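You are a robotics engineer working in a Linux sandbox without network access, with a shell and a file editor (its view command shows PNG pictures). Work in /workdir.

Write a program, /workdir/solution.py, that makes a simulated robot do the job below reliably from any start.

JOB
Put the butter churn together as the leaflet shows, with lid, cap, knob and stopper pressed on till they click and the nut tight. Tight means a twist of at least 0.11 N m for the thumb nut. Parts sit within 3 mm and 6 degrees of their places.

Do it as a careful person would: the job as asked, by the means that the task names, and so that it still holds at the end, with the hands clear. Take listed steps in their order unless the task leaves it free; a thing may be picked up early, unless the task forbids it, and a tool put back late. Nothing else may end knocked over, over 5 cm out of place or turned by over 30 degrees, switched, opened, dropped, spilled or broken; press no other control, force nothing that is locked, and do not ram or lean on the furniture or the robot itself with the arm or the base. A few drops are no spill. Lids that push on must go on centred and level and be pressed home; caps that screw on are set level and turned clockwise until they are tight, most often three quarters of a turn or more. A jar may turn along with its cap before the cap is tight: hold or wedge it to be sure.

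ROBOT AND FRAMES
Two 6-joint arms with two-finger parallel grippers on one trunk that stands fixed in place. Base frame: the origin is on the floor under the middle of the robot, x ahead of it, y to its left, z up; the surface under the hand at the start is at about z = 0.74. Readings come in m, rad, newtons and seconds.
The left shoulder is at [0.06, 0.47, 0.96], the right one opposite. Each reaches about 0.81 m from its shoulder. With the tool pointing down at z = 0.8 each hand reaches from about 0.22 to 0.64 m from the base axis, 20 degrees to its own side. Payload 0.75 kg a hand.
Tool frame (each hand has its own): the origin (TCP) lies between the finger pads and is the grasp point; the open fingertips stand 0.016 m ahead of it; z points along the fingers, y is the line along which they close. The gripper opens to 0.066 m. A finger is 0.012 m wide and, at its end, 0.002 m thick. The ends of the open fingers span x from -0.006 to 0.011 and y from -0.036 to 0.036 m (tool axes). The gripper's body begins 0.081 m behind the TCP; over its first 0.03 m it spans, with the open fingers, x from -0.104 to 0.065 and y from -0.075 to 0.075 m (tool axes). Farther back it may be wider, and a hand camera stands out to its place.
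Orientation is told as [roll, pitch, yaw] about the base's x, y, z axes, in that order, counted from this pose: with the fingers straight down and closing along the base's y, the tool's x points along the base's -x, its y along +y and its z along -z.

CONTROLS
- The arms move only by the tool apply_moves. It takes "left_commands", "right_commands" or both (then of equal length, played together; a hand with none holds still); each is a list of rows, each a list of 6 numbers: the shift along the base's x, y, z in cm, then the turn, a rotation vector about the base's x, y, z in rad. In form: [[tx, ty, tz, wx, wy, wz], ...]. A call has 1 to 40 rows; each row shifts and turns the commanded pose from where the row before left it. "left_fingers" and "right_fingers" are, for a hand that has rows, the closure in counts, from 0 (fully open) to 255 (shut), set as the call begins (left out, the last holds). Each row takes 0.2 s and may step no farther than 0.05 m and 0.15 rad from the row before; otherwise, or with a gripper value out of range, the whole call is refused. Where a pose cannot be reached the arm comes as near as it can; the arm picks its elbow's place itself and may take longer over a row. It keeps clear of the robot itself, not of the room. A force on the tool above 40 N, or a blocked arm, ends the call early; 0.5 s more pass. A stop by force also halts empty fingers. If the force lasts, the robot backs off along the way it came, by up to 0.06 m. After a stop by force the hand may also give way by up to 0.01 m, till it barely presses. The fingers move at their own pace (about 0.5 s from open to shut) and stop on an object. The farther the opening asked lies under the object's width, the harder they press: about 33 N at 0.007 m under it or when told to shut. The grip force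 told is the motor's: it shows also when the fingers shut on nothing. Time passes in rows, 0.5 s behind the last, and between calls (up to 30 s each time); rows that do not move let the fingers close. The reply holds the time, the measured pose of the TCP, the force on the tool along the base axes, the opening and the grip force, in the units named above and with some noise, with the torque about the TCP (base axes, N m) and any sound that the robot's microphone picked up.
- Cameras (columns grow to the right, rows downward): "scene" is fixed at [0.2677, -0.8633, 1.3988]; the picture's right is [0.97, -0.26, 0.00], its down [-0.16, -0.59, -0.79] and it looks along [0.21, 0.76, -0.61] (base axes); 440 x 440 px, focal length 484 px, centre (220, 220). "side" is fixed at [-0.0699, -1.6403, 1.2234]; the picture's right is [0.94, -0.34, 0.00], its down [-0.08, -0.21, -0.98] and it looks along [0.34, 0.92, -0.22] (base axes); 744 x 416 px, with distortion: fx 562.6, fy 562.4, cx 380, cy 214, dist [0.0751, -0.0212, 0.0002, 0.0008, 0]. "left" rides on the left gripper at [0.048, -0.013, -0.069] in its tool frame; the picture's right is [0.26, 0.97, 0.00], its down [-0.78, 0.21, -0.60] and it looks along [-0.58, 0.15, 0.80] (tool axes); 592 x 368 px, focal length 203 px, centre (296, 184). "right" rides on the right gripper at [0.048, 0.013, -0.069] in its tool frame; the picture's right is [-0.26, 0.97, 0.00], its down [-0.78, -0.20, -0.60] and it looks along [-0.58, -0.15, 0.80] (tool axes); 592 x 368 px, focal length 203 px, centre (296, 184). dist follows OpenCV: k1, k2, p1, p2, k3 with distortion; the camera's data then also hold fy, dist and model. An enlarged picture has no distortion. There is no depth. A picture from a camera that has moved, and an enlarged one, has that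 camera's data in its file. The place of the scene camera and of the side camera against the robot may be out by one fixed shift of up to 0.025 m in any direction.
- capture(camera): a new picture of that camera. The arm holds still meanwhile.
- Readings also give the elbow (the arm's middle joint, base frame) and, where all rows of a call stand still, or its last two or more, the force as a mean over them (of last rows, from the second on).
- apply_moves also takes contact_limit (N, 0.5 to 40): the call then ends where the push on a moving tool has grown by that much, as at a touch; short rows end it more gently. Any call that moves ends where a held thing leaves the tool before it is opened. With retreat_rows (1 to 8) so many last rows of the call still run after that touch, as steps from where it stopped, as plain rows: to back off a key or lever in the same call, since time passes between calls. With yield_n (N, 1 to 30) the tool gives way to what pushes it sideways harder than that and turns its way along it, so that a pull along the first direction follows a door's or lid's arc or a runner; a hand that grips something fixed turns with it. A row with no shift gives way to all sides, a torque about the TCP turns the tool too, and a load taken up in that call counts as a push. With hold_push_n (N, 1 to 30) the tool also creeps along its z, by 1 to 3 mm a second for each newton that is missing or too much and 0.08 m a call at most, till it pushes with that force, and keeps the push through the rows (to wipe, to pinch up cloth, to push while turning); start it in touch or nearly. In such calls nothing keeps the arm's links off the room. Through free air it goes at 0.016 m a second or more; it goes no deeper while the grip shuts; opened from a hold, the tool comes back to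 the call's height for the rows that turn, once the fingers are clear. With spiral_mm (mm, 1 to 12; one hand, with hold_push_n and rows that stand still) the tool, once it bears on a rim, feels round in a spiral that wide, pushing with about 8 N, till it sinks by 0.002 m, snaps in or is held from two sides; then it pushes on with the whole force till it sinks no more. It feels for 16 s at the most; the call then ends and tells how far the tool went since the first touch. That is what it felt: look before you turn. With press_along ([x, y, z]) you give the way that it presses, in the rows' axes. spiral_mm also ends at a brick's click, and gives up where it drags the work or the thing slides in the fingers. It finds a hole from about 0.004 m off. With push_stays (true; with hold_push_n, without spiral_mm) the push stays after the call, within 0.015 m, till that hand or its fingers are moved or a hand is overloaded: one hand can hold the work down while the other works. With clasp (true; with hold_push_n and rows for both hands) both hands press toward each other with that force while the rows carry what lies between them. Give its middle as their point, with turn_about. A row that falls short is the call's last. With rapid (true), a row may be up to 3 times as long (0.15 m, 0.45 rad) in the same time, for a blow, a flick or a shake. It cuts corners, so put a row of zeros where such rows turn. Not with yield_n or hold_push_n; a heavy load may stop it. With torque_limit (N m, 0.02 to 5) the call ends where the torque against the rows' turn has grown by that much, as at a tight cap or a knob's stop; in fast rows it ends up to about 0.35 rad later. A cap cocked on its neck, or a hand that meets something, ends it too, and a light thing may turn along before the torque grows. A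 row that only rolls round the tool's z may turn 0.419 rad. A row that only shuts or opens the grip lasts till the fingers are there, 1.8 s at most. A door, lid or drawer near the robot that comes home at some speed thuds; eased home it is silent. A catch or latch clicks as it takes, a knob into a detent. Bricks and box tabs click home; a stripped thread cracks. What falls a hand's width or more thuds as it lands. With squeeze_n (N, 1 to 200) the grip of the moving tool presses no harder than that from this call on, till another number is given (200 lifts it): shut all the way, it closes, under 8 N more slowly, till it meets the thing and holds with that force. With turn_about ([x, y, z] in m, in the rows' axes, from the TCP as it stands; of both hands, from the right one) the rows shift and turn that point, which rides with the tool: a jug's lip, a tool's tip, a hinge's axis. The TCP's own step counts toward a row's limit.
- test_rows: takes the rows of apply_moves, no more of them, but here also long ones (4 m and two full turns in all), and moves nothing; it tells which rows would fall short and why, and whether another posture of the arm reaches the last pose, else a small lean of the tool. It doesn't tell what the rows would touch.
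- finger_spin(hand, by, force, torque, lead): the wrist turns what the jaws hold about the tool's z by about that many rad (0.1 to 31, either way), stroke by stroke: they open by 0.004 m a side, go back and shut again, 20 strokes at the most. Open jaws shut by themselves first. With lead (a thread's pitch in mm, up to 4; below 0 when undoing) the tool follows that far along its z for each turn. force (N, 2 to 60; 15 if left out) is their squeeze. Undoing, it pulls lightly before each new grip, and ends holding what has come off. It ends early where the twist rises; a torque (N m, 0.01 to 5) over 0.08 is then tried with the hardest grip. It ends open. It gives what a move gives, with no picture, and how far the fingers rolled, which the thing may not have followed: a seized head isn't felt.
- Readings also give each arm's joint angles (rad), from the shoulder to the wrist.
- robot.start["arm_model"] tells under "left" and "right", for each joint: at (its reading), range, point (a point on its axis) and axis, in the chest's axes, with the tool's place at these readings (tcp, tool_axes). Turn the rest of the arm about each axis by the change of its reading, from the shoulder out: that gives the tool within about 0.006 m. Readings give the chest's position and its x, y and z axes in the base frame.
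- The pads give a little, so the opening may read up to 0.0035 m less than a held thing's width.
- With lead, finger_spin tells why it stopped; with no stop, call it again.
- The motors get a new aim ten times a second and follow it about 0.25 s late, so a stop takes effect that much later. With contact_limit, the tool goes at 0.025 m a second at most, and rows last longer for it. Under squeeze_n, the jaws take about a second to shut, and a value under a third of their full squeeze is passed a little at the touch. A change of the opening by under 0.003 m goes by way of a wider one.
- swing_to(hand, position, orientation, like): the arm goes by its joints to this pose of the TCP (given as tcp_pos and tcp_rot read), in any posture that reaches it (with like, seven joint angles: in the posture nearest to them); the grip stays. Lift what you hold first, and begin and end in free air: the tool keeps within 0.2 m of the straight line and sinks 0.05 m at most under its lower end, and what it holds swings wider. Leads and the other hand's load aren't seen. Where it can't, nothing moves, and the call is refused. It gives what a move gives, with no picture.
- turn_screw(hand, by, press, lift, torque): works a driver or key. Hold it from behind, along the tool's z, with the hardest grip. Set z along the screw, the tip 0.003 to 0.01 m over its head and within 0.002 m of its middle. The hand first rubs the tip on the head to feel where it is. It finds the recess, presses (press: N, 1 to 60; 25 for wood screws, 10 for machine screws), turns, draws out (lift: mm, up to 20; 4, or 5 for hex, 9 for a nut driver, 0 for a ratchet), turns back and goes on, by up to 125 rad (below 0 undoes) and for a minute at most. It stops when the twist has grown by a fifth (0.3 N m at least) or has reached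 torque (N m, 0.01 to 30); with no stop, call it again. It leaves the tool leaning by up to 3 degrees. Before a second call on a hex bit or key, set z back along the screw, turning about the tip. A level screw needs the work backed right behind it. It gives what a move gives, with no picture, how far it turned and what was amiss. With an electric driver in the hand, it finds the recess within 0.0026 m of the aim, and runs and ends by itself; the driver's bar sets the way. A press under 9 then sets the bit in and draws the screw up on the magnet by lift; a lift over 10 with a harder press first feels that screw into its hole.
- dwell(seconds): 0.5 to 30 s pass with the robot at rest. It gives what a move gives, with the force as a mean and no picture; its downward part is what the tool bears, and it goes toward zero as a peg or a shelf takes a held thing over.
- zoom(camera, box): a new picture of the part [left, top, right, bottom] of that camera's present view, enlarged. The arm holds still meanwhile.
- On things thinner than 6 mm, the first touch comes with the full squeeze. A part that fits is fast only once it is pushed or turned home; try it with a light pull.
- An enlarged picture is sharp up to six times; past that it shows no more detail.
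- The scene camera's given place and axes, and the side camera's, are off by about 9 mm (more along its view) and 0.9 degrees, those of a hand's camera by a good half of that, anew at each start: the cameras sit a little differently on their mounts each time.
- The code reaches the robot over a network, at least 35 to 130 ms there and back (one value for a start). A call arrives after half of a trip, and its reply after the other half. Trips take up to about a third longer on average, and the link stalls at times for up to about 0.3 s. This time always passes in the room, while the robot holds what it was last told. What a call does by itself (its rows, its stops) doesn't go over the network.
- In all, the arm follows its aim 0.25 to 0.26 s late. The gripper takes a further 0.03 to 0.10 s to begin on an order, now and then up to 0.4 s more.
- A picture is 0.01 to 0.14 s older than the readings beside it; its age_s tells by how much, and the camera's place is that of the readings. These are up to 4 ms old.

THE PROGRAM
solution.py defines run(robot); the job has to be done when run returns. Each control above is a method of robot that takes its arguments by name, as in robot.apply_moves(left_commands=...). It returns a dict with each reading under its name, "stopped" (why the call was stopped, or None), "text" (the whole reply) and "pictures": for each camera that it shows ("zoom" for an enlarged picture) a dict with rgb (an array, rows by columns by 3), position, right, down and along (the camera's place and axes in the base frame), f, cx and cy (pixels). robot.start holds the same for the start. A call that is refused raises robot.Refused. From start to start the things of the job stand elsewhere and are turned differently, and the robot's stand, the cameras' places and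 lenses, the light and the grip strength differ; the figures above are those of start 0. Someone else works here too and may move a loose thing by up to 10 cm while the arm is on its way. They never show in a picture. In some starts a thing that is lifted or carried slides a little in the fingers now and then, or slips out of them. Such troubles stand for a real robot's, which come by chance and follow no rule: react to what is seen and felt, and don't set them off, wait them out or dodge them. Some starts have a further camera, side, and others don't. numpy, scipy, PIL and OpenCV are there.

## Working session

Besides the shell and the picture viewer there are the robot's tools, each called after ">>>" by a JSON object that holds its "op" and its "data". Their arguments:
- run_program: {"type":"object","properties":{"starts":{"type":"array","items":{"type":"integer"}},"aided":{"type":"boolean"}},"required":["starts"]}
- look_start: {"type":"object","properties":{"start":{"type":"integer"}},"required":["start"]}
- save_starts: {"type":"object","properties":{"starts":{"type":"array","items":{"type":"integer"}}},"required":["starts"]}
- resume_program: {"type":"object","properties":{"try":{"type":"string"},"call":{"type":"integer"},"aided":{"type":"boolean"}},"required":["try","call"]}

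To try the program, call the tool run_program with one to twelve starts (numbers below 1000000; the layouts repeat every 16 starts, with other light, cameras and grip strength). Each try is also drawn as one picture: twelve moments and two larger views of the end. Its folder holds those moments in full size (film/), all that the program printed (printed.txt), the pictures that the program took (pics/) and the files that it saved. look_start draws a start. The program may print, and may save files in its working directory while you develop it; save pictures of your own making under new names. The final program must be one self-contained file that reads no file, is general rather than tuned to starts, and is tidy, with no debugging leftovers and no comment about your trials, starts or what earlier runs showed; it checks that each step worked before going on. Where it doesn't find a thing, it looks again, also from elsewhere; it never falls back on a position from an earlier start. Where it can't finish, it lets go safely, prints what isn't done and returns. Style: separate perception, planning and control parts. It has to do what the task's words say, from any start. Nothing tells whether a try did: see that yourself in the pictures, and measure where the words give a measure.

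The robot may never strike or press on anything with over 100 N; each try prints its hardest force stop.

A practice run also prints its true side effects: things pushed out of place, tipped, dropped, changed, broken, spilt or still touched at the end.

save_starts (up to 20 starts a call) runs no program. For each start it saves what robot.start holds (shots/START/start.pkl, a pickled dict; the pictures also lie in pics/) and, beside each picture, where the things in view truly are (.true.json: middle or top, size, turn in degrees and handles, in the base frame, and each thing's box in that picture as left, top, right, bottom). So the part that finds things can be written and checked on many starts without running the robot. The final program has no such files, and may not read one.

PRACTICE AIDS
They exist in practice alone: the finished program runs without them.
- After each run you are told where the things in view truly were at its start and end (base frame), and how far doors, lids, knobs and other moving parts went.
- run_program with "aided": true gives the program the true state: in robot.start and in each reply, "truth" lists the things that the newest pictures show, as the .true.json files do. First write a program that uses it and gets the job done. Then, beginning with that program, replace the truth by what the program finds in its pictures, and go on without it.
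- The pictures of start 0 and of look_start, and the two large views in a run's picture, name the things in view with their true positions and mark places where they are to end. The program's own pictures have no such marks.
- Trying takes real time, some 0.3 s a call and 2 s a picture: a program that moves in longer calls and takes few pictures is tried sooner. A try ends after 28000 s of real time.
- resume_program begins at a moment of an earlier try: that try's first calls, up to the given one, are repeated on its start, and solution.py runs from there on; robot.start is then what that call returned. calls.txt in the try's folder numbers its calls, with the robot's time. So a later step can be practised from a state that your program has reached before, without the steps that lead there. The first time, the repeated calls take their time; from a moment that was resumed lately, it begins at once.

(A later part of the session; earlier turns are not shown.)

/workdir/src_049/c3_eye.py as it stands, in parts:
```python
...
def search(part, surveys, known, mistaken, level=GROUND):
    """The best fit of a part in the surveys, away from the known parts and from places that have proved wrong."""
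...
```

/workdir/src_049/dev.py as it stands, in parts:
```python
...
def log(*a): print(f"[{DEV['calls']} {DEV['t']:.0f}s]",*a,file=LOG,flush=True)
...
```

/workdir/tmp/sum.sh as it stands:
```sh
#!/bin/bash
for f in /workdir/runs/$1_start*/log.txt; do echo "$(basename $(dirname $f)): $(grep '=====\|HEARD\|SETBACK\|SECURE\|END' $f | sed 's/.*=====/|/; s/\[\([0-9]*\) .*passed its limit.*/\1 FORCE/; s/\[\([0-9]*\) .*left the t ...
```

```bash
cd /workdir; tmp/sum.sh 049; sed -n '/===== nut/,$p' runs/049_start19/log.txt | cut -c1-170 | head -120
```

```text
049_start11: | jar | paddle | lid 155 snap | gear | cap 246 snap | wheel | nut | knob 429 ! the knob is not where it was 454 ! the left hand does not come to its place 522 snap | stopper 614 snap END cpu 94 
049_start16: | jar | paddle | lid 166 snap | gear | cap 250 snap | wheel | nut 337 LOST None 337 ! stopped in row 7 (right hand): the held thing left the tool; the commanded pose is now the measured one | knob 523 snap | stopper 559 snap END cpu 95 
049_start19: | jar | paddle | lid 159 snap | gear | cap 273 snap | wheel | nut 359 LOST None 359 ! stopped in row 11 (right hand): the held thing left the tool; the commanded pose is now the measured one 404 ! the right hand does not come to its place 408 FORCE 408 FORCE 412 LOST pop 412 ! stopped in row 40 (right hand): the held thing left the tool; the commanded pose is now the measured one 492 ! the nut is not in the hand 513 ! the right hand cannot take the nut 523 ! the right hand cannot take the nut END cpu 90 
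049_start21: | jar | paddle | lid 150 snap | gear | cap 244 snap | wheel | nut | knob 500 snap | stopper 564 snap END cpu 96 
049_start22: | jar 94 ! the gear is in the way | paddle | lid 226 snap | gear | cap 325 snap | wheel | nut | knob 541 snap | stopper 576 snap END cpu 92 
049_start23: | jar | paddle 120 ! the paddle is not where it was | lid 201 ! the left hand does not come to its place 221 ! the lid does not go into the jar 251 snap | gear | cap 330 snap | wheel | nut 477 LOST None 481 ! stopped in row 28 (right hand): the held thing left the tool; the commanded pose is now the measured one | knob 589 snap | stopper 651 snap END cpu 115 
049_start27: | jar | paddle | lid 165 snap | gear | cap 248 snap | wheel | nut | knob 520 snap | stopper 608 snap END cpu 92 
049_start28: | jar | paddle | lid 169 snap | gear | cap 277 snap | wheel | nut 382 ! the right hand does not come to its place | knob 529 snap | stopper 573 snap END cpu 97 
049_start33: | jar | paddle 93 ! the paddle is not where it was | lid 215 snap | gear | cap 299 snap | wheel | nut | knob 575 snap | stopper 615 ! the stopper cannot be made out in the hand 676 snap END cpu 144 
049_start45: | jar | paddle | lid 173 snap | gear | cap 279 snap | wheel | nut | knob 476 snap | stopper 543 snap END cpu 93 
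049_start47: | jar | paddle | lid 246 snap | gear | cap 342 snap | wheel | nut | knob 575 snap | stopper 615 snap END cpu 106 
049_start7: | jar | paddle | lid 190 snap | gear 201 ! the gear is not where it was | cap 283 snap | wheel | nut | knob 499 snap | stopper 559 snap END cpu 84 
[343 516s] ===== nut
[346 525s] sight nut 0.75 0.74 n189 [ 564.9 -147.5  747.5] tilt 2.1 yaw -0.1 v111
[346 525s]   lean right [ 0.   -0.12 -0.12  1.62 -1.38 -0.35] [ 0.55  0.87  0.96  0.02  1.14 -0.38]
[350 528s] sight nut 0.72 0.77 n188 [ 565.6 -146.4  747.5] tilt 0.6 yaw 0.1 v112
[350 528s]   lean right [ 0.   -0.2  -0.2   1.6  -1.45 -0.36] [ 0.57  0.94  1.   -0.03  0.99  0.01]
[352 530s] sight nut 0.75 0.69 n180 [ 565.7 -146.2  747.3] tilt 0.0 yaw 0.1 v113
[352 530s]   lean right [ 0.   -0.21 -0.21  1.6  -1.46 -0.36] [ 0.58  0.95  1.03 -0.03  0.94  0.02]
[352 530s]   miss [ 1.77  0.48 -1.54] 0.7
[354 533s] sight nut 0.74 0.66 n178 [ 565.7 -146.1  747.3] tilt 0.2 yaw 0.1 v114
[354 533s]   lean right [ 0.   -0.23 -0.23  1.61 -1.48 -0.36] [ 0.58  0.95  1.04 -0.03  0.92  0.02]
[354 533s]   miss [ 0.85 -0.33 -0.72] 0.3
[356 536s]   gripped 0.0249 33.1 [ 3.5  0.3 21.6] tilt 164.7 yaw -146.7 [ 0.58  0.95  1.04 -0.03  0.92  0.02]
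[358 538s]   load 0.77 0.63 [ 1.1 -0.  20.6] tilt 165.5 yaw -146.8 0.0249 v115
[359 541s]   > apply_moves stopped in row 11 (right hand): the held thing left the tool; the commanded pose is now the measured one HEARD None
[359 541s] SETBACK stopped in row 11 (right hand): the held thing left the tool; the commanded pose is now the measured one 
[359 541s]    truth jar [0.274, 0.001, 0.805] 113.0 tilt 0 [0.74, 0.87]
[359 541s]    truth paddle [0.274, 0.001, 0.822] -38.0 tilt 0 [0.748, 0.896]
[359 541s]    truth gear [0.274, 0.001, 0.883] 54.0 tilt 1 [0.878, 0.888]
[359 541s]    truth wheel [0.246, 0.01, 0.901] 47.0 tilt 0 [0.878, 0.924]
[359 541s]    truth lid [0.274, 0.001, 0.891] -178.0 tilt 0 [0.862, 0.92]
[359 541s]    truth cap [0.274, 0.001, 0.895] 62.0 tilt 0 [0.888, 0.901]
[359 541s]    truth nut [0.484, -0.262, 0.754] 107.0 tilt 0 [0.748, 0.76]
[359 541s]    truth knob [0.641, 0.087, 0.756] 166.0 tilt 0 [0.74, 0.772]
[359 541s]    truth stopper [0.586, -0.361, 0.759] 24.0 tilt 0 [0.748, 0.77]
[359 541s]    truth leaflet [0.828, 0.066, 0.873] -90.0 tilt 0 [0.74, 1.005]
[365 552s] scout nut 0.79 0.90 m0.75 n191 [ 492.4 -266.   744.5] tilt 2.2 yaw 0.0 err[ 9 -4 -4] T0 cpu 57
[368 556s] sight nut 0.76 1.00 n182 [ 486.7 -264.2  748.3] tilt 0.6 yaw 0.1 v116
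[368 556s]   lean right [ 0.   -0.14 -0.14  1.75 -1.43 -0.46] [ 0.46  0.65  1.39 -0.05  1.19 -0.15]
[372 558s] sight nut 0.74 0.93 n186 [ 485.6 -263.3  748.1] tilt 0.1 yaw 0.1 v117
[372 558s]   lean right [ 0.   -0.13 -0.13  1.7  -1.41 -0.44] [ 0.46  0.68  1.5  -0.03  0.99  0.02]
[374 561s] sight nut 0.70 0.80 n187 [ 484.8 -263.3  748.8] tilt 1.3 yaw 0.1 v118
[374 561s]   lean right [ 0.   -0.31 -0.31  1.68 -1.6  -0.45] [ 0.46  0.72  1.5  -0.03  0.96  0.02]
[374 561s]   miss [-0.37  0.98  2.04] 0.8
[376 563s] sight nut 0.73 0.88 n185 [ 485.6 -263.4  748. ] tilt 1.0 yaw 0.1 v119
[376 563s]   lean right [ 0.   -0.22 -0.22  1.99 -1.51 -0.51] [ 0.46  0.73  1.47 -0.02  0.99  0.02]
[376 563s]   miss [-0.36  0.27  1.82] 2.0
[378 566s] sight nut 0.72 0.87 n186 [ 485.5 -263.   748. ] tilt 0.2 yaw 0.0 v120
[378 566s]   lean right [ 0.   -0.19 -0.19  2.01 -1.49 -0.51] [ 0.47  0.72  1.5  -0.05  0.95  0.03]
[378 566s]   miss [-1.43 -0.99  1.16] 0.7
[380 568s] sight nut 0.71 0.79 n187 [ 484.7 -263.2  749. ] tilt 1.2 yaw -0.0 v121
[380 568s]   lean right [ 0.   -0.36 -0.36  1.85 -1.66 -0.51] [ 0.47  0.71  1.51 -0.03  0.96  0.03]
[380 568s]   miss [-0.02  0.72  2.13] 1.2
[382 570s] sight nut 0.72 0.85 n186 [ 484.9 -263.4  748.7] tilt 0.8 yaw 0.1 v122
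[382 570s]   lean right [ 0.   -0.47 -0.47  1.77 -1.77 -0.5 ] [ 0.46  0.72  1.48 -0.03  0.99  0.01]
[382 570s]   miss [-0.21 -0.77 -1.22] 0.2
[384 573s]   gripped 0.0256 33.1 [ 1.8  0.8 21.2] tilt 179.8 yaw -154.1 [ 0.46  0.72  1.49 -0.03  0.99  0.01]
[386 575s]   load 0.65 0.84 [ 1.4 -0.1 19.6] tilt 179.2 yaw -154.0 0.0256 v123
[388 584s] sight lid 0.80 0.39 n202 [280.8   0.8 864.2] tilt 0.8 yaw -176.0 v124
[388 584s]   lean right [ 0.   -0.24 -0.24  1.94 -1.53 -0.58] [ 1.23  0.55  1.07 -0.07  1.56 -2.13]
[389 584s] sight lid 0.87 0.50 n198 [280.   -0.3 864.1] tilt 0.1 yaw -175.7 v125
[389 584s]   lean right [ 0.   -0.23 -0.23  1.99 -1.51 -0.58] [ 1.23  0.55  1.07 -0.07  1.56 -2.13]
[391 584s]   INSPECT wheel 0.63 0.78 n421 [ 0.3 -0.8 -1.2] tilt 0.7 yaw -136.5 v127
[391 584s]    truth wheel [0.246, 0.01, 0.901] 47.0 tilt 0 [0.878, 0.924]
[392 584s]   load 0.69 0.79 [ 1.1 -0.2 19.8] tilt 178.7 yaw -154.0 0.0256 v128
[394 592s] track lid 0.89 0.38 n168 [279.5  -0.3 864. ] tilt 0.1 yaw -175.7 v129
[394 592s]   miss [ 0.57 -0.53  5.22] 0.7
[396 594s] track lid 0.81 0.41 n156 [277.2  -1.7 864.7] tilt 0.8 yaw -175.7 v130
[396 594s]   miss [ 1.2  -0.98  6.21] 0.5
[398 597s] track lid 0.85 0.37 n148 [265.4  -4.9 868.5] tilt 5.5 yaw -175.6 v131
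[398 597s]   miss [ 3.12 -3.69  6.19] 4.8
[400 599s] track lid 0.44 0.60 n171 [262.7  -6.  872.1] tilt 8.0 yaw -175.3 v132
[400 599s]   miss [ 5.91 -0.07  1.19] 3.1
[402 602s] track lid 0.49 0.61 n165 [259.2  -3.4 872.4] tilt 7.7 yaw -175.6 v133
[402 602s]   miss [4.99 5.39 1.18] 1.0
[404 605s] track lid 0.54 0.60 n164 [254.7  -1.2 874.4] tilt 11.5 yaw -175.5 v134
[404 605s]   miss [3.86 5.74 5.53] 3.5
[404 605s] SETBACK the right hand does not come to its place 
[404 605s]    truth jar [0.237, -0.009, 0.816] 127.0 tilt 14 [0.738, 0.893]
[404 605s]    truth paddle [0.24, -0.006, 0.832] -26.0 tilt 14 [0.747, 0.917]
[404 605s]    truth gear [0.251, 0.003, 0.891] 67.0 tilt 13 [0.882, 0.9]
[404 605s]    truth wheel [0.225, 0.009, 0.914] 61.0 tilt 14 [0.88, 0.948]
[404 605s]    truth lid [0.252, 0.004, 0.899] -165.0 tilt 14 [0.853, 0.945]
[404 605s]    truth cap [0.253, 0.005, 0.903] 76.0 tilt 14 [0.894, 0.911]
[404 605s]    truth nut [0.222, 0.0, 0.937] -92.0 tilt 14 [0.927, 0.948]
[404 605s]    truth knob [0.641, 0.087, 0.756] 166.0 tilt 0 [0.74, 0.772]
[404 605s]    truth stopper [0.586, -0.361, 0.759] 24.0 tilt 0 [0.748, 0.77]
[404 605s]    truth leaflet [0.828, 0.066, 0.873] -90.0 tilt 0 [0.74, 1.005]
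[408 613s]   > apply_moves stopped in row 7 (right hand): the force on the tool passed its limit at 40 N (the readings are from after the stop); the commanded pose is now
[408 613s] SETBACK stopped in row 7 (right hand): the force on the tool passed its limit at 40 N (the readings are from after the stop); the commanded pose is now the mea
[408 613s]    truth jar [0.234, -0.027, 0.813] 126.0 tilt 10 [0.737, 0.889]
[408 613s]    truth paddle [0.237, -0.022, 0.839] -30.0 tilt 12 [0.757, 0.92]
[408 613s]    truth gear [0.245, -0.012, 0.898] 61.0 tilt 13 [0.89, 0.907]
[408 613s]    truth wheel [0.22, -0.002, 0.92] 55.0 tilt 13 [0.887, 0.953]
[408 613s]    truth lid [0.246, -0.01, 0.907] -171.0 tilt 13 [0.86, 0.954]
[408 613s]    truth cap [0.247, -0.01, 0.91] 71.0 tilt 12 [0.901, 0.918]
[408 613s]    truth nut [0.214, -0.01, 0.944] -113.0 tilt 13 [0.935, 0.954]
[408 613s]    truth knob [0.641, 0.087, 0.756] 166.0 tilt 0 [0.74, 0.772]
[408 613s]    truth stopper [0.586, -0.361, 0.759] 24.0 tilt 0 [0.748, 0.77]
[408 613s]    truth leaflet [0.828, 0.066, 0.873] -90.0 tilt 0 [0.74, 1.005]
[412 628s]   > apply_moves stopped in row 40 (right hand): the held thing left the tool; the commanded pose is now the measured one HEARD pop
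[412 628s] SETBACK stopped in row 40 (right hand): the held thing left the tool; the commanded pose is now the measured one 
[412 628s]    truth jar [0.235, -0.137, 0.795] 174.0 tilt 90 [0.721, 0.87]
[412 628s]    truth paddle [0.242, -0.153, 0.783] -164.0 tilt 78 [0.711, 0.855]
[412 628s]    truth gear [0.364, -0.182, 0.754] 34.0 tilt 90 [0.739, 0.769]
[412 628s]    truth wheel [0.252, -0.256, 0.781] -144.0 tilt 95 [0.73, 0.832]
[412 628s]    truth lid [0.276, -0.236, 0.796] -164.0 tilt 95 [0.712, 0.88]
[412 628s]    truth cap [0.278, -0.245, 0.746] 99.0 tilt 0 [0.74, 0.753]
[412 628s]    truth nut [0.263, -0.271, 0.765] -157.0 tilt 95 [0.748, 0.783]
[412 628s]    truth knob [0.641, 0.087, 0.756] 166.0 tilt 0 [0.74, 0.772]
[412 628s]    truth stopper [0.586, -0.361, 0.759] 24.0 tilt 0 [0.748, 0.77]
[412 628s]    truth leaflet [0.828, 0.066, 0.873] -90.0 tilt 0 [0.74, 1.005]
[418 640s] scout nut 0.43 1.00 m0.43 n160 [ 197.8 -108.8  757.4] tilt 86.8 yaw -52.8 err[-97 180   6] T151 cpu 69
[425 644s] closer nut 0.24 1.00 m0.24 n159 [ 220.4 -102.4  757.3] tilt 82.8 yaw -48.2 err[-74 187   6] T151 v137
[429 659s] scout nut 0.48 0.80 m0.43 n153 [ 162.9 -175.8  760.2] tilt 107.5 yaw 87.6 err[-142  113    6] T151 cpu 71
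[436 674s] closer nut 0.15 1.00 m0.15 n158 [ 181.1 -171.2  760.4] tilt 109.8 yaw 90.0 err[-124  118    6] T151 v140
[436 674s] scout nut 0.42 1.00 m0.42 n154 [ 395.7 -240.5  757.4] tilt 85.3 yaw -50.6 err[101  49   6] T151 cpu 73
[444 687s] closer nut 0.28 1.00 m0.28 n160 [ 394.8 -227.6  759.1] tilt 99.4 yaw 115.8 err[100  61   6] T151 v143
[452 706s] scout nut 0.50 1.00 m0.50 n177 [302.6 -70.9 758.1] tilt 93.3 yaw -12.4 err[  1 209   6] T151 cpu 75
[459 709s] closer nut 0.38 0.97 m0.37 n159 [289.6 -69.2 757.2] tilt 81.8 yaw 148.3 err[ -8 222   6] T151 v146
[459 709s] scout nut 0.45 0.98 m0.45 n180 [ 169.3 -154.6  758.5] tilt 95.8 yaw 104.6 err[-125  131    6] T151 cpu 77
[466 713s] closer nut 0.25 1.00 m0.25 n150 [ 194.3 -135.1  757.7] tilt 90.9 yaw 89.6 err[-100  151    6] T151 v149
[466 713s] scout nut 0.58 1.00 m0.58 n182 [ 195.1 -570.5  759.7] tilt 103.7 yaw 1.1 err[-105 -279    6] T151 cpu 79
[473 722s] sight nut 0.38 0.76 n121 [ 194.6 -563.6  754.8] tilt 98.5 yaw 0.5 v152
[477 725s] sight nut 0.44 1.00 n85 [ 201.8 -570.3  775.7] tilt 98.3 yaw 3.3 v153
[479 728s] sight nut 0.41 1.00 n130 [ 205.3 -569.8  779.9] tilt 97.2 yaw 1.6 v154
[479 728s]   miss [ 18.09  17.67 -15.18] 2.3
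[481 731s] sight nut 0.47 1.00 n118 [ 209.9 -569.3  788. ] tilt 96.0 yaw 0.7 v155
[481 731s]   miss [12.8  17.18 -9.93] 2.6
[483 733s] sight nut 0.47 1.00 n132 [ 212.9 -568.4  790.3] tilt 98.5 yaw 0.5 v156
[483 733s]   miss [ 6.25  8.99 -5.4 ] 2.1
```

View /workdir/runs/049_start19/film.png

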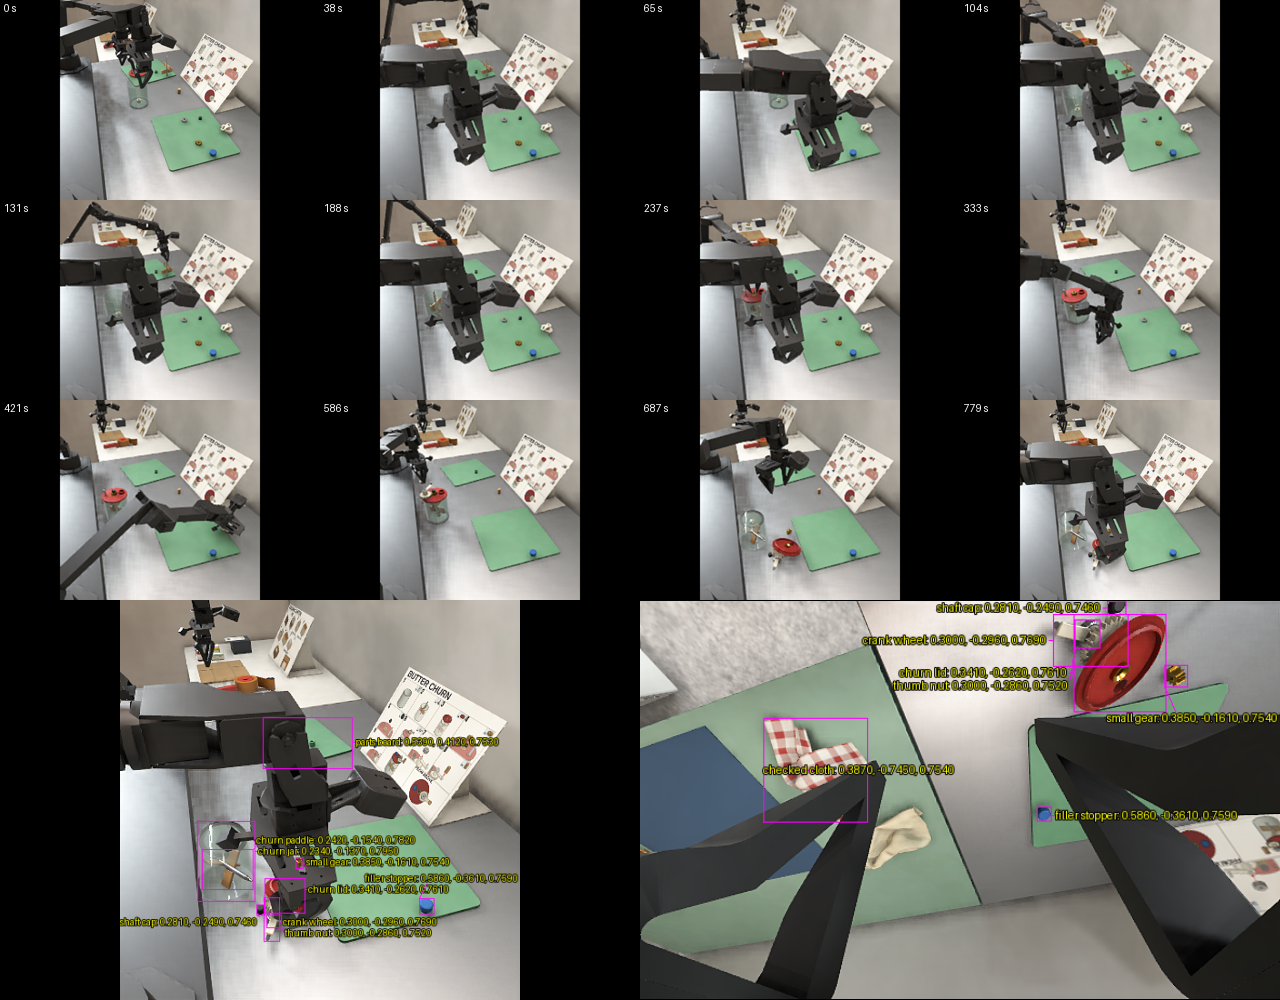

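```bash
cd /workdir; python3 - <<'EOF'
import glob,re,numpy as np
R={}
for f in glob.glob('runs/04[5789]_start*/log.txt'):
    L=open(f).read().split('\n'); part=None
    for i,l in enumerate(L):
        if '=====' in l: part=l.split()[-1]
        if ' track ' in l and ' load ' in L[i-1] and 'miss' in L[i+1] and ('lean' in L[i-2] or 'truth' in L[i-2] or 'sight' in L[i-2]):
            v=[float(x) for x in re.search(r'miss \[(.*?)\]',L[i+1]).group(1).split()]
            R.setdefault(part,[]).append(v)
for p,v in R.items():
    v=np.array(v); print(p,len(v),'z',np.percentile(v[:,2],[0,10,50,90,100]).round(1),'xy',np.percentile(np.hypot(v[:,0],v[:,1]),[50,90,100]).round(1))
EOF
grep -h -A1 'eased' runs/049_start{7,11,16,22}/log.txt | cut -c1-120 | head -40; grep -h 'first ' runs/049_start{7,11,16,22}/log.txt | cut -c1-120
```

```text
gear 46 z [-6.5 -2.4 -0.7  0.4  2.9] xy [1.4 2.5 3.4]
cap 46 z [-4.6 -1.5  0.2  1.1  7.5] xy [1.  2.1 2.9]
wheel 45 z [-4.7 -1.6 -0.3  1.2  2.2] xy [1.1 2.3 3.6]
nut 47 z [-4.6 -1.6 -0.2  0.8  5.2] xy [1.  1.9 2.4]
knob 66 z [-7.4 -2.  -0.2  2.2  6.4] xy [1.  1.9 3.3]
stopper 32 z [-6.2 -1.3  1.   4.3  4.6] xy [1.2 2.9 4.8]
[284 434s]   eased [-4.6 -8.3  2.9] [286.    9.6 906.3] 11.5
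[285 436s]   opened [-0.8 -3.2 -1. ] [286.    9.7 906.4] 0.026
--
[501 897s]   eased [1.4 4.3 8. ] [279.6 -34.4 936. ] 11.1
[502 899s]   opened [2.3 4.6 1.9] [279.7 -34.1 935.9] 0.0291
--
[561 991s]   eased [ 7.9 14.7 12.8] [313.6   5.5 905.6] 11.8
[562 994s]   opened [-1.9 -2.6 -0.3] [313.6   5.6 905.7] 0.036
--
[248 372s]   eased [-3.  -7.5  4.1] [274.8   7.  906.7] 11.2
[249 373s]   opened [-1.9 -4.5  2. ] [274.5   7.  905.4] 0.0261
--
[523 922s]   eased [-2.4  1.6  6.7] [256.   40.1 940.7] 11.6
[524 924s]   opened [-1.5  1.5  3.2] [256.3  40.6 939.1] 0.0288
--
[616 1079s]   eased [0.5 1.5 7. ] [306.8   9.3 907. ] 11.9
[617 1081s]   opened [-0.9 -2.1  2.5] [307.1   9.1 905.8] 0.0402
--
[251 359s]   eased [1.8 4.4 9.8] [276.9   1.1 908.2] 11.1
[252 361s]   opened [0.8 2.2 4.6] [277.    1.1 907.1] 0.0263
--
[525 921s]   eased [-0.4  1.3  5.8] [270.1 -39.  938.9] 11.7
[526 922s]   opened [-2.9 -2.9  2. ] [270.1 -39.1 938.7] 0.0291
--
[561 979s]   eased [2.4 5.3 7.9] [306.2   1.1 907.9] 11.4
[562 981s]   opened [-2.6 -3.2  1.6] [305.9  -0.2 905.6] 0.0358
--
[326 522s]   eased [-0.8  1.6  7.6] [281.1   2.3 907.1] 10.4
[327 524s]   opened [-1.3 -1.9  0.2] [281.1   2.5 907.3] 0.0256
--
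[543 986s]   eased [-3.7 -6.5  3.4] [268.1 -40.3 936.5] 10.3
[544 988s]   opened [2.7 5.6 2.2] [268.1 -40.2 936.4] 0.0293
--
[578 1041s]   eased [ -8.4 -15.    1.4] [308.2   1.  906.8] 10.2
[579 1044s]   opened [-2.2 -3.6 -1.5] [308.2   1.  907. ] 0.0361
[364 549s]   first press [-0.3  0.   8.4] [245.8   5.8 934.4]
[366 564s]   first stroke [3.3 8.8 9.1] [246.3   5.8 930.7] 2.8346290454371372
[368 568s]   first open [1.7 4.4 1.5] [246.1   5.4 930.6] 0.0386
[325 484s]   first press [2.6 6.4 8.2] [232.6   1.5 938.2]
[327 502s]   first stroke [1.9 2.8 8.9] [233.5  -0.6 936.4] 2.835582894207849
[329 505s]   first open [ 0.9  5.2 -0.5] [232.4  -0.1 937.6] 0.0383
[372 539s]   first press [-0.5 -2.5  5.9] [236.4  -3.3 942.2]
[374 556s]   first stroke [0.7 1.7 6.7] [236.9  -4.3 937.2] 2.838052037761625
[376 559s]   first open [ 3.5 12.5  2.5] [236.7  -4.1 937.1] 0.0374
[423 662s]   first press [ -5.2 -10.4   2.4] [238.2   1.1 934.6]
[425 678s]   first stroke [ 3.8 10.9  7.9] [236.9   0.1 929.1] 2.8347362929198074
[427 681s]   first open [-0.9 -1.5 -0.9] [237.8  -1.1 930.5] 0.0383
```

```bash
cd /workdir; echo 23; awk -F'[][ ]' '$2>=455 && $2<=515' runs/049_start23/log.txt | grep -v 'lean\|truth \(jar\|paddle\|gear\|cap\|knob\|stopper\|leaflet\)' | cut -c1-170; echo 28; awk -F'[][ ]' '$2>=345 && $2<=400' runs/049_start28/log.txt | grep -v 'lean\|truth \(jar\|paddle\|gear\|cap\|knob\|stopper\|leaflet\)' | cut -c1-170
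```

```text
23
[456 747s]   stroke False 2.831819061378233 0.04557159027228745 4.6 [2.1 3.6 4.4]
[460 759s] track nut 0.74 0.98 n187 [242.9   5.  913.9] tilt 0.7 yaw -178.6 v156
[460 759s]   miss [ 2.01 -1.49 -1.75] 0.4
[462 761s] track nut 0.72 0.98 n187 [243.    4.8 913.8] tilt 0.7 yaw -178.6 v157
[462 761s]   miss [ 1.75 -1.06 -0.81] 0.2
[464 764s] track nut 0.73 0.98 n187 [242.6   4.9 913.7] tilt 0.7 yaw -178.6 v158
[464 764s]   miss [0.62 0.49 1.04] 0.3
[468 789s]   stroke False 2.8338798476897895 0.08235648265128889 3.5 [ 4.3 10.4  5.3]
[472 800s] track nut 0.74 0.92 n187 [241.7   3.5 913.1] tilt 0.8 yaw -178.6 v159
[472 800s]   miss [2.72 0.19 0.79] 0.8
[474 803s] track nut 0.71 0.97 n187 [241.7   3.5 913. ] tilt 0.7 yaw -178.6 v160
[474 803s]   miss [ 0.54  0.28 -0.11] 0.5
[477 814s]   > apply_moves stopped in row 28 (right hand): the held thing left the tool; the commanded pose is now the measured one HEARD None
[481 821s] SETBACK stopped in row 28 (right hand): the held thing left the tool; the commanded pose is now the measured one 
[481 821s]    truth wheel [0.249, -0.001, 0.901] -37.0 tilt 0 [0.878, 0.924]
[481 821s]    truth lid [0.275, 0.011, 0.891] -176.0 tilt 0 [0.862, 0.92]
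[481 821s]    truth nut [0.237, 0.008, 0.918] 50.0 tilt 0 [0.912, 0.924]
[489 840s] sight lid 0.77 0.87 n322 [279.7   7.5 861.7] tilt 0.6 yaw -174.8 v161
[490 840s] sight lid 0.82 0.84 n321 [280.7   7.5 862.1] tilt 0.1 yaw -174.7 v162
[492 840s]   INSPECT wheel 0.63 0.99 n426 [ 0.1  0.2 -1.4] tilt 1.4 yaw 139.0 v164
[492 840s]    truth wheel [0.249, -0.001, 0.901] -37.0 tilt 0 [0.878, 0.924]
[493 840s]   INSPECT nut 0.67 1.00 n187 [0.4 0.9 2.6] tilt 0.6 yaw -0.0 v165
[493 840s]    truth nut [0.237, 0.008, 0.918] 50.0 tilt 0 [0.912, 0.924]
[495 847s] track nut 0.67 1.00 n186 [242.3   2.8 912.1] tilt 0.5 yaw -174.7 v166
[500 860s] sight lid 0.77 0.92 n321 [265.2   6.1 844.3] tilt 0.1 yaw -176.6 v167
[502 865s] sight lid 0.78 0.81 n401 [264.3   7.6 843.7] tilt 0.0 yaw -176.7 v168
[504 868s] sight lid 0.79 0.88 n374 [263.9   7.8 843.6] tilt 0.1 yaw -176.6 v169
[504 868s]   miss [ 2.12 -0.75 -1.55] 0.4
[506 870s] sight lid 0.80 0.86 n373 [263.7   8.  843.8] tilt 0.0 yaw -176.6 v170
[506 870s]   miss [ 0.65 -0.1   1.43] 0.5
[510 875s] track nut 0.72 0.89 n187 [241.4   3.5 912.3] tilt 0.2 yaw -174.7 v171
[510 875s]   miss [ 2.25 -0.4   7.91] 1.0
[512 878s] track nut 0.71 0.98 n187 [241.8   3.2 912.1] tilt 0.3 yaw -174.7 v172
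[512 878s]   miss [ 0.65 -1.22 -2.36] 1.1
[514 880s] track nut 0.73 0.95 n187 [241.9   3.5 912.4] tilt 0.9 yaw -174.7 v173
[514 880s]   miss [ 0.91  0.16 -0.62] 0.4
28
[345 536s]   lower 4.0 [-0.71 -1.45 17.47] [-1.7 -3.5  3.9]
[346 538s]   lower 4.0 [-0.61 -1.06 16.77] [ 2.5  3.1 10.7]
[348 541s]   opened [ 3.1  2.5 -2.7] [ 300.8 -250.5  762.7] 0.0362
[352 552s] sight nut 0.76 1.00 n185 [ 302.1 -252.9  741.4] tilt 1.7 yaw -119.8 v115
[356 554s] sight nut 0.74 1.00 n186 [ 302.2 -255.3  741.7] tilt 0.6 yaw -119.9 v116
[358 557s] sight nut 0.71 0.96 n187 [ 302.4 -255.1  741.5] tilt 0.8 yaw -120.0 v117
[358 557s]   miss [ 3.04 -1.73 -1.07] 2.4
[360 560s] sight nut 0.70 0.97 n187 [ 302.7 -255.8  741.6] tilt 0.6 yaw -120.0 v118
[360 560s]   miss [-0.2  -1.28  0.47] 0.6
[362 563s]   gripped 0.0265 23.8 [ 1.8  1.3 19.5] tilt 179.5 yaw -18.2 [ 0.71  0.38  2.22  0.05  0.52 -0.09]
[364 565s]   load 0.71 1.00 [ 1.2 -0.1 18.3] tilt 179.2 yaw -18.2 0.0265 v119
[366 572s] sight lid 0.77 0.71 n373 [272.5   6.1 865.7] tilt 0.3 yaw -179.5 v120
[367 572s] sight lid 0.77 0.68 n370 [272.9   6.4 865.9] tilt 0.0 yaw -179.5 v121
[369 572s]   INSPECT wheel 0.60 0.74 n464 [ 0.   0.4 -0.5] tilt 0.4 yaw 130.9 v123
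[369 572s]    truth wheel [0.248, -0.006, 0.901] -47.0 tilt 0 [0.878, 0.924]
[370 572s]   load 0.76 0.89 [ 1.2 -0.1 18.2] tilt 179.3 yaw -18.2 0.0265 v124
[372 580s] track lid 0.77 0.74 n339 [273.    6.6 866.4] tilt 0.0 yaw -179.4 v125
[372 580s]   miss [-1.16  0.43  0.07] 0.3
[374 582s] track lid 0.77 0.73 n339 [273.    6.7 866.4] tilt 0.0 yaw -179.3 v126
[374 582s]   miss [-0.73  1.68  2.61] 0.4
[376 584s] track lid 0.78 0.72 n339 [273.2   6.6 866.3] tilt 0.1 yaw -179.3 v127
[376 584s]   miss [ 1.63 -1.25  0.37] 0.0
[378 587s] track lid 0.77 0.77 n339 [273.2   6.6 866.4] tilt 0.1 yaw -179.3 v128
[378 587s]   miss [-0.52 -1.38 -1.39] 0.3
[380 589s] track lid 0.77 0.74 n340 [273.    6.5 866.2] tilt 0.1 yaw -179.3 v129
[380 589s]   miss [1.88 0.84 3.23] 0.5
[382 592s] track lid 0.77 0.73 n338 [273.2   6.6 866.4] tilt 0.1 yaw -179.3 v130
[382 592s]   miss [-0.15 -2.28 -0.81] 0.4
[382 592s] SETBACK the right hand does not come to its place 
[382 592s]    truth wheel [0.248, -0.006, 0.901] -47.0 tilt 0 [0.878, 0.924]
[382 592s]    truth lid [0.275, 0.007, 0.891] -178.0 tilt 0 [0.862, 0.92]
[382 592s]    truth nut [0.239, 0.008, 0.929] -174.0 tilt 1 [0.923, 0.935]
[387 600s] sight lid 0.74 0.70 n417 [273.1   6.5 866.2] tilt 0.0 yaw -179.5 v131
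[388 600s] sight lid 0.72 0.68 n415 [273.    6.4 866.3] tilt 0.0 yaw -179.5 v132
[390 600s]   INSPECT wheel 0.63 0.75 n437 [ 0.1  0.5 -0.7] tilt 0.3 yaw 130.9 v134
[390 600s]    truth wheel [0.248, -0.006, 0.901] -47.0 tilt 0 [0.878, 0.924]
[391 600s]   load 0.79 0.87 [ 1.1 -0.1 18.2] tilt 179.5 yaw -18.2 0.0265 v135
[393 607s] track lid 0.78 0.71 n341 [272.9   6.6 866.3] tilt 0.0 yaw -179.3 v136
[393 607s]   miss [-0.07  0.59 -0.74] 0.2
[394 607s]   load 0.76 1.00 [ 1.1  0.  18.3] tilt 179.5 yaw -18.2 0.0265 v137
[395 610s]   lower 8.0 [-1.03 -0.25  0.49] [ 3.7 10.  15.4]
[396 612s]   lower 2.5 [-0.95 -0.64  0.58] [ 6.8 16.5  2.9]
[397 612s]   load 0.78 1.00 [ 1.3  0.  18. ] tilt 179.1 yaw -18.1 0.0265 v138
[398 612s] track lid 0.77 0.87 n337 [272.7   6.7 866.2] tilt 0.1 yaw -179.5 v139
[398 612s]   REL nut [ 0.4 -0.4  7.6] tilt 0.6 yaw -0.0
[398 612s]    truth nut [0.237, 0.006, 0.922] -174.0 tilt 0 [0.916, 0.928]
[399 614s]   first press [ -7.3 -16.4   2.6] [233.2   6.1 939.3]
```

```bash
cd /workdir; F='lean\|truth \(jar\|paddle\|gear\|cap\|leaflet\|wheel\|nut\)'; echo 11; awk -F'[][ ]' '$2>=425 && $2<=525' runs/049_start11/log.txt | grep -v "$F" | cut -c1-150; echo 23; awk -F'[][ ]' '$2>=175 && $2<=252' runs/049_start23/log.txt | grep -v 'lean\|truth \(knob\|stopper\|gear\|cap\|leaflet\|wheel\|nut\)' | cut -c1-170
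```

```text
11
[426 789s] sight knob 0.89 0.98 n164 [558.9  81.7 745.1] tilt 0.2 yaw 0.0 v136
[429 792s] sight knob 0.03 0.00 n159 [558.4  83.8 749.1] tilt 1.6 yaw 0.1 v137
[429 792s] SETBACK the knob is not where it was 
[429 792s]    truth lid [0.272, 0.005, 0.892] -177.0 tilt 0 [0.863, 0.921]
[429 792s]    truth knob [0.558, 0.013, 0.756] 168.0 tilt 0 [0.74, 0.772]
[429 792s]    truth stopper [0.733, -0.383, 0.752] -144.0 tilt 63 [0.732, 0.772]
[434 801s] scout knob 0.88 0.96 m0.86 n166 [555.5   7.  744. ] tilt 0.1 yaw 0.0 err[-3 -6  4] T0 cpu 64
[438 805s]   flipped 0.88 0.61 [555.   10.  776.7] tilt 179.8 yaw 0.0
[438 805s] sight knob 0.88 1.00 n160 [555.   10.1 746.8] tilt 0.2 yaw 0.0 v139
[442 807s] sight knob 0.89 1.00 n151 [555.    9.9 746.6] tilt 0.2 yaw 0.1 v140
[444 810s] sight knob 0.94 0.98 n148 [555.   10.  746.9] tilt 0.1 yaw 0.1 v141
[444 810s]   miss [-2.44 -0.57 -3.45] 0.5
[446 812s] sight knob 0.94 1.00 n147 [555.2   9.9 746.8] tilt 0.0 yaw 0.1 v142
[446 812s]   miss [ 2.23 -0.51 -0.39] 0.2
[448 815s] sight knob 0.95 0.99 n148 [555.2  10.  746.8] tilt 0.0 yaw 0.1 v143
[448 815s]   miss [ 1.99 -1.05 -0.5 ] 0.2
[450 817s] sight knob 0.94 0.99 n148 [555.3   9.9 746.6] tilt 0.0 yaw 0.1 v144
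[450 817s]   miss [ 1.56  0.25 -1.47] 0.1
[452 820s] sight knob 0.95 0.99 n147 [555.    9.8 747. ] tilt 0.0 yaw 0.1 v145
[452 820s]   miss [2.06 0.24 0.34] 0.5
[454 822s] sight knob 0.93 0.99 n147 [555.3   9.9 746.9] tilt 0.0 yaw 0.1 v146
[454 822s]   miss [ 3.12 -0.58 -0.95] 0.4
[454 822s] SETBACK the left hand does not come to its place 
[454 822s]    truth lid [0.272, 0.005, 0.892] -177.0 tilt 0 [0.863, 0.921]
[454 822s]    truth knob [0.558, 0.013, 0.756] 168.0 tilt 0 [0.74, 0.772]
[454 822s]    truth stopper [0.733, -0.383, 0.752] -144.0 tilt 63 [0.732, 0.772]
[461 829s]   flipped 0.88 0.61 [555.3  10.  776.7] tilt 179.9 yaw 0.1
[461 829s] sight knob 0.88 1.00 n162 [555.3  10.1 746.9] tilt 0.1 yaw 0.1 v148
[465 832s] sight knob 0.91 1.00 n152 [555.2   9.9 746.7] tilt 0.1 yaw 0.2 v149
[467 834s] sight knob 0.94 1.00 n148 [555.1   9.9 746.8] tilt 0.1 yaw 0.2 v150
[467 834s]   miss [-1.86 -0.98 -3.78] 0.3
[469 837s] sight knob 0.95 0.99 n148 [555.5  10.  746.8] tilt 0.0 yaw 0.1 v151
[469 837s]   miss [ 0.65 -1.05 -2.15] 0.2
[471 839s] sight knob 0.95 0.97 n148 [555.1   9.8 746.9] tilt 0.0 yaw 0.1 v152
[471 839s]   miss [ 1.37 -0.03 -0.85] 0.2
[473 842s] sight knob 0.95 0.99 n147 [555.2  10.  747. ] tilt 0.0 yaw 0.1 v153
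[473 842s]   miss [ 2.   -0.63 -0.21] 0.2
[475 844s] sight knob 0.95 0.99 n148 [555.1  10.  746.8] tilt 0.0 yaw 0.1 v154
[475 844s]   miss [ 1.24 -0.51 -0.52] 0.3
[477 847s]   gripped 0.0175 32.5 [12.3  0.4 31.5] tilt 144.9 yaw 131.0 [-0.75  0.98  1.08 -0.    0.44  0.05]
[479 849s]   load 0.92 1.00 [ 9.8  0.1 30.7] tilt 145.6 yaw 131.2 0.0175 v155
[482 860s]   load 0.94 0.57 [ 9.8  0.1 30.7] tilt 145.5 yaw 131.1 0.0175 v156
[484 864s]   lower 4.0 [-1.73  0.13 20.22] [-7.8  7.1  5.5]
[485 866s]   lower 4.0 [-0.5  -0.74 16.85] [-3.7  3.6  3.4]
[486 867s]   lower 4.0 [-0.62 -0.75 13.45] [-4.1  4.2  4.5]
[487 869s]   lower 4.0 [-0.62 -0.75 12.55] [-5.4  4.4 12.4]
[489 872s]   opened [ 5.5 -5.1 -1.5] [304.3 241.5 767.6] 0.0286
[494 882s]   flipped 0.97 0.62 [300.4 248.9 770.4] tilt 179.7 yaw 165.7
[494 882s] sight knob 0.97 1.00 n162 [300.3 248.8 740.4] tilt 0.4 yaw 165.7 v158
[498 885s] sight knob 0.90 1.00 n163 [300.5 249.1 740.8] tilt 0.3 yaw 165.7 v159
[500 888s] sight knob 0.88 0.99 n164 [300.6 249.2 741.2] tilt 0.3 yaw 165.7 v160
[500 888s]   miss [ 1.64 -1.6  -1.95] 1.0
[502 890s] sight knob 0.89 1.00 n163 [300.8 249.2 741.4] tilt 0.2 yaw 165.6 v161
[502 890s]   miss [ 0.95 -1.61 -1.02] 0.8
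[504 893s]   gripped 0.0176 33.2 [ 2.1  1.4 33. ] tilt 179.2 yaw -28.3 [-0.74  0.34  2.22  0.    0.54  0.05]
[506 895s]   load 0.91 0.87 [ 1.2  0.  31.6] tilt 179.7 yaw -28.3 0.0176 v162
[508 901s] sight lid 0.78 0.76 n435 [267.2  -0.1 863.8] tilt 0.7 yaw -175.9 v163
[509 901s] sight lid 0.78 0.74 n437 [266.6   0.9 863.6] tilt 0.1 yaw -175.7 v164
[511 901s]   INSPECT wheel 0.67 0.99 n612 [ 0.3 -0.1 -0.8] tilt 0.6 yaw -124.8 v166
[512 901s]   load 0.91 0.99 [ 1.3 -0.  31.5] tilt 179.6 yaw -28.4 0.0176 v167
[514 910s] track wheel 0.67 0.83 n445 [228.2  -1.8 879.9] tilt 0.2 yaw 59.4 v168
[514 910s]   miss [ 0.11 -0.12  0.83] 0.2
[515 910s]   load 0.87 1.00 [ 1.3 -0.  31.5] tilt 179.7 yaw -28.4 0.0176 v169
[516 912s]   lower 8.0 [ 1.16 -0.54 11.29] [ 1.  -3.4  5.1]
[517 914s]   lower 8.0 [ 1.75 -0.94  3.89] [ 0.3 -3.   5.9]
[518 916s]   lower 5.9 [ 2.12 -0.97  1.38] [  7.7 -15.8   2.3]
[519 918s]   lower 3.4 [ 2.35 -1.28  1.48] [ 3.5 -6.4 -2.7]
[520 918s]   load 0.84 1.00 [ 1.2  0.  31.5] tilt 179.7 yaw -28.3 0.0176 v170
[521 918s] track wheel 0.66 0.82 n353 [228.6  -2.  880.8] tilt 0.5 yaw 58.8 v171
[521 918s]   REL knob [-0.8 -0.1  1.3] tilt 0.3 yaw 0.4
[521 918s]    truth knob [0.26, 0.047, 0.925] -44.0 tilt 1 [0.909, 0.942]
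[522 920s]   > apply_moves None HEARD snap
[522 920s]   press 6 [ 0.5 -3.1  9.9] [256.   39.8 940.9] 4.3
[523 922s]   eased [-2.4  1.6  6.7] [256.   40.1 940.7] 11.6
[524 924s]   opened [-1.5  1.5  3.2] [256.3  40.6 939.1] 0.0288
23
[176 293s] sight lid 0.66 0.93 n618 [655.7 418.9 749.5] tilt 0.0 yaw -90.5 v44
[176 293s]   miss [ 0.52  0.54 -2.34] 0.4
[178 295s] sight lid 0.66 0.91 n605 [655.6 419.  749.3] tilt 0.0 yaw -90.6 v45
[178 295s]   miss [1.61 0.91 1.54] 0.5
[180 298s] sight lid 0.67 0.93 n618 [655.7 418.9 749.5] tilt 0.0 yaw -90.6 v46
[180 298s]   miss [-1.05 -1.15 -2.28] 0.3
[182 300s] sight lid 0.68 0.93 n619 [655.6 418.9 749.4] tilt 0.1 yaw -90.5 v47
[182 300s]   miss [ 0.15 -0.84 -1.54] 0.1
[184 304s]   gripped 0.0093 22.9 [ 8.5 38.9 49.7] tilt 170.0 yaw -90.0 [-0.18  0.94  0.96  0.11  1.05 -0.12]
[186 305s]   load 0.67 0.90 [ 6.  37.8 47.3] tilt 170.7 yaw -90.0 0.0093 v48
[188 313s]   load 0.70 0.92 [ 6.1 37.7 47.3] tilt 170.7 yaw -90.0 0.0093 v49
[189 313s] sight jar 0.58 0.48 n463 [279.7   3.1 735.7] tilt 0.3 yaw -31.4 v50
[190 313s]   INSPECT paddle 0.70 0.96 n296 [-0.1  0.2  0.5] tilt 0.5 yaw 90.7 v51
[190 313s]    truth paddle [0.282, 0.012, 0.822] -120.0 tilt 0 [0.748, 0.896]
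[192 316s] sight jar 0.74 0.97 n352 [280.8   0.9 736.1] tilt 0.1 yaw -31.5 v52
[192 316s] seen [[[280.42   2.48 865.57]
[193 319s]   miss [-0.49  0.49 -5.71] 0.4
[194 321s]   miss [ 0.49 -0.42  1.82] 0.4
[195 321s]   load 0.69 0.91 [ 6.1 37.7 47.4] tilt 170.6 yaw -90.1 0.0093 v53
[196 324s]   miss [ -4.39   2.23 -15.53] 0.8
[197 326s]   miss [-1.94  2.37 -7.52] 1.2
[198 328s]   miss [-2.78  1.08 -6.79] 0.9
[199 330s]   miss [-2.59  1.99 -4.78] 1.0
[200 332s]   miss [ 4.79 -1.05  9.05] 1.5
[201 335s]   miss [ 3.01 -1.5   5.9 ] 1.0
[201 335s] SETBACK the left hand does not come to its place 
[201 335s]    truth jar [0.282, 0.012, 0.805] 84.0 tilt 0 [0.74, 0.87]
[201 335s]    truth paddle [0.282, 0.012, 0.822] -121.0 tilt 1 [0.747, 0.897]
[201 335s]    truth lid [0.281, 0.009, 0.9] 175.0 tilt 5 [0.866, 0.934]
[206 343s]   load 0.69 0.92 [ 3.4 37.5 43. ] tilt 166.8 yaw -83.0 0.0096 v54
[207 343s] sight jar 0.73 0.83 n411 [280.8   3.  735.5] tilt 0.0 yaw -31.5 v55
[208 343s]   INSPECT paddle 0.62 0.98 n325 [-0.   0.7  1. ] tilt 0.3 yaw 89.4 v56
[208 343s]    truth paddle [0.282, 0.013, 0.822] -121.0 tilt 0 [0.748, 0.896]
[210 347s] sight jar 0.78 0.75 n362 [281.    1.4 735.8] tilt 0.1 yaw -31.5 v57
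[210 347s] seen [[[280.81   3.06 865.5 ]
[211 350s]   miss [-1.19  0.28 -5.84] 0.6
[212 352s]   miss [0.3  0.05 0.79] 0.4
[213 352s]   load 0.69 0.92 [ 3.4 37.5 43. ] tilt 166.8 yaw -83.0 0.0096 v58
[214 355s]   miss [ -1.03   0.82 -11.24] 0.2
[215 357s]   miss [ 1.51 -0.06  0.06] 0.4
[216 359s]   miss [ 0.8   0.41 -0.38] 0.2
[217 359s]   load 0.67 0.90 [ 3.4 37.5 43.1] tilt 166.7 yaw -83.0 0.0096 v59
[218 362s]   lower 8.0 [ 1.02 -0.19  9.03] [-0.3 -0.8  6.4]
[219 364s]   lower 8.0 [-0.35 -0.73  5.58] [-1.  -0.9 10.4]
[220 366s]   lower 7.6 [-0.58 -1.33  4.75] [-0.4 -2.  12.7]
[221 366s]   load 0.68 0.90 [ 2.9 39.2 40.7] tilt 169.2 yaw -84.3 0.0097 v60
[221 366s]   REL lid [ 0.5  -2.1  -1.11] [282.1  -3.  864.9] tilt 4.4 yaw -177.9
[221 366s]    truth lid [0.283, 0.011, 0.895] -177.0 tilt 4 [0.86, 0.93]
[221 366s]    truth jar [0.282, 0.012, 0.805] 84.0 tilt 0 [0.74, 0.87]
[221 366s]    truth paddle [0.283, 0.011, 0.822] -120.0 tilt 1 [0.747, 0.897]
[221 366s] SETBACK the lid does not go into the jar 
[221 366s]    truth jar [0.282, 0.012, 0.805] 84.0 tilt 0 [0.74, 0.87]
[221 366s]    truth paddle [0.283, 0.011, 0.822] -120.0 tilt 1 [0.747, 0.897]
[221 366s]    truth lid [0.283, 0.011, 0.895] -177.0 tilt 4 [0.86, 0.93]
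[226 375s]   load 0.68 0.92 [ 2.6 37.6 42.7] tilt 170.4 yaw -84.7 0.0095 v61
[227 375s] sight jar 0.69 0.81 n391 [280.5   2.6 735. ] tilt 0.1 yaw -31.5 v62
[228 375s]   INSPECT paddle 0.61 0.98 n303 [0.  0.6 0.6] tilt 0.6 yaw 90.2 v63
[228 375s]    truth paddle [0.282, 0.011, 0.822] -120.0 tilt 0 [0.748, 0.896]
[230 378s] sight jar 0.73 0.79 n314 [280.9   1.  735.1] tilt 0.0 yaw -31.5 v64
[230 378s] seen [[[280.31   2.89 865.08]
[231 381s]   miss [-0.82  1.79 -6.22] 0.3
[232 384s]   miss [-0.28  0.34  0.47] 0.2
[233 384s]   load 0.68 0.93 [ 2.6 37.6 42.8] tilt 170.3 yaw -84.6 0.0095 v65
[234 386s]   miss [ -1.17   1.48 -10.56] 0.1
[235 388s]   miss [ 1.09  0.95 -0.6 ] 0.2
[236 388s]   load 0.68 0.91 [ 2.6 37.5 42.9] tilt 170.3 yaw -84.5 0.0095 v66
[237 391s]   lower 8.0 [0.04 1.03 6.73] [-2.6  2.3  3.3]
[238 393s]   lower 8.0 [-0.93 -0.27  3.57] [-0.2 -4.3 12.6]
[239 395s]   lower 5.6 [-1.03 -0.75  3.47] [-0.3 -4.1 11.5]
[240 395s]   load 0.66 0.92 [ 3.8 38.2 41.6] tilt 170.0 yaw -85.8 0.0095 v67
[240 395s]   REL lid [-1.32 -0.48 -4.34] [280.4  -1.5 860.8] tilt 0.9 yaw -178.6
[240 395s]    truth lid [0.282, 0.011, 0.892] -177.0 tilt 1 [0.862, 0.922]
[240 395s]    truth jar [0.282, 0.012, 0.805] 85.0 tilt 0 [0.74, 0.87]
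[240 395s]    truth paddle [0.282, 0.012, 0.822] -120.0 tilt 0 [0.748, 0.896]
[242 398s]   opened [-1.1  2.9 -2.9] [242.6  -0.7 902.7] 0.0203
[245 403s] sight lid 0.75 0.92 n575 [281.4  -0.2 860.2] tilt 0.1 yaw -178.1 v68
[247 406s] sight lid 0.70 0.88 n493 [281.3  -0.1 860.3] tilt 0.1 yaw -178.1 v69
[247 406s]   miss [ -0.93   1.1  -10.63] 0.4
[249 409s] sight lid 0.68 0.89 n440 [281.1  -0.1 860.4] tilt 0.1 yaw -178.2 v70
[249 409s]   miss [-1.16  1.02 -1.64] 0.3
[251 413s]   > apply_moves None HEARD snap
[251 413s]   press 10 [  7.3 -14.1  17.6] [282.   -2.1 890.3] 7.8
```

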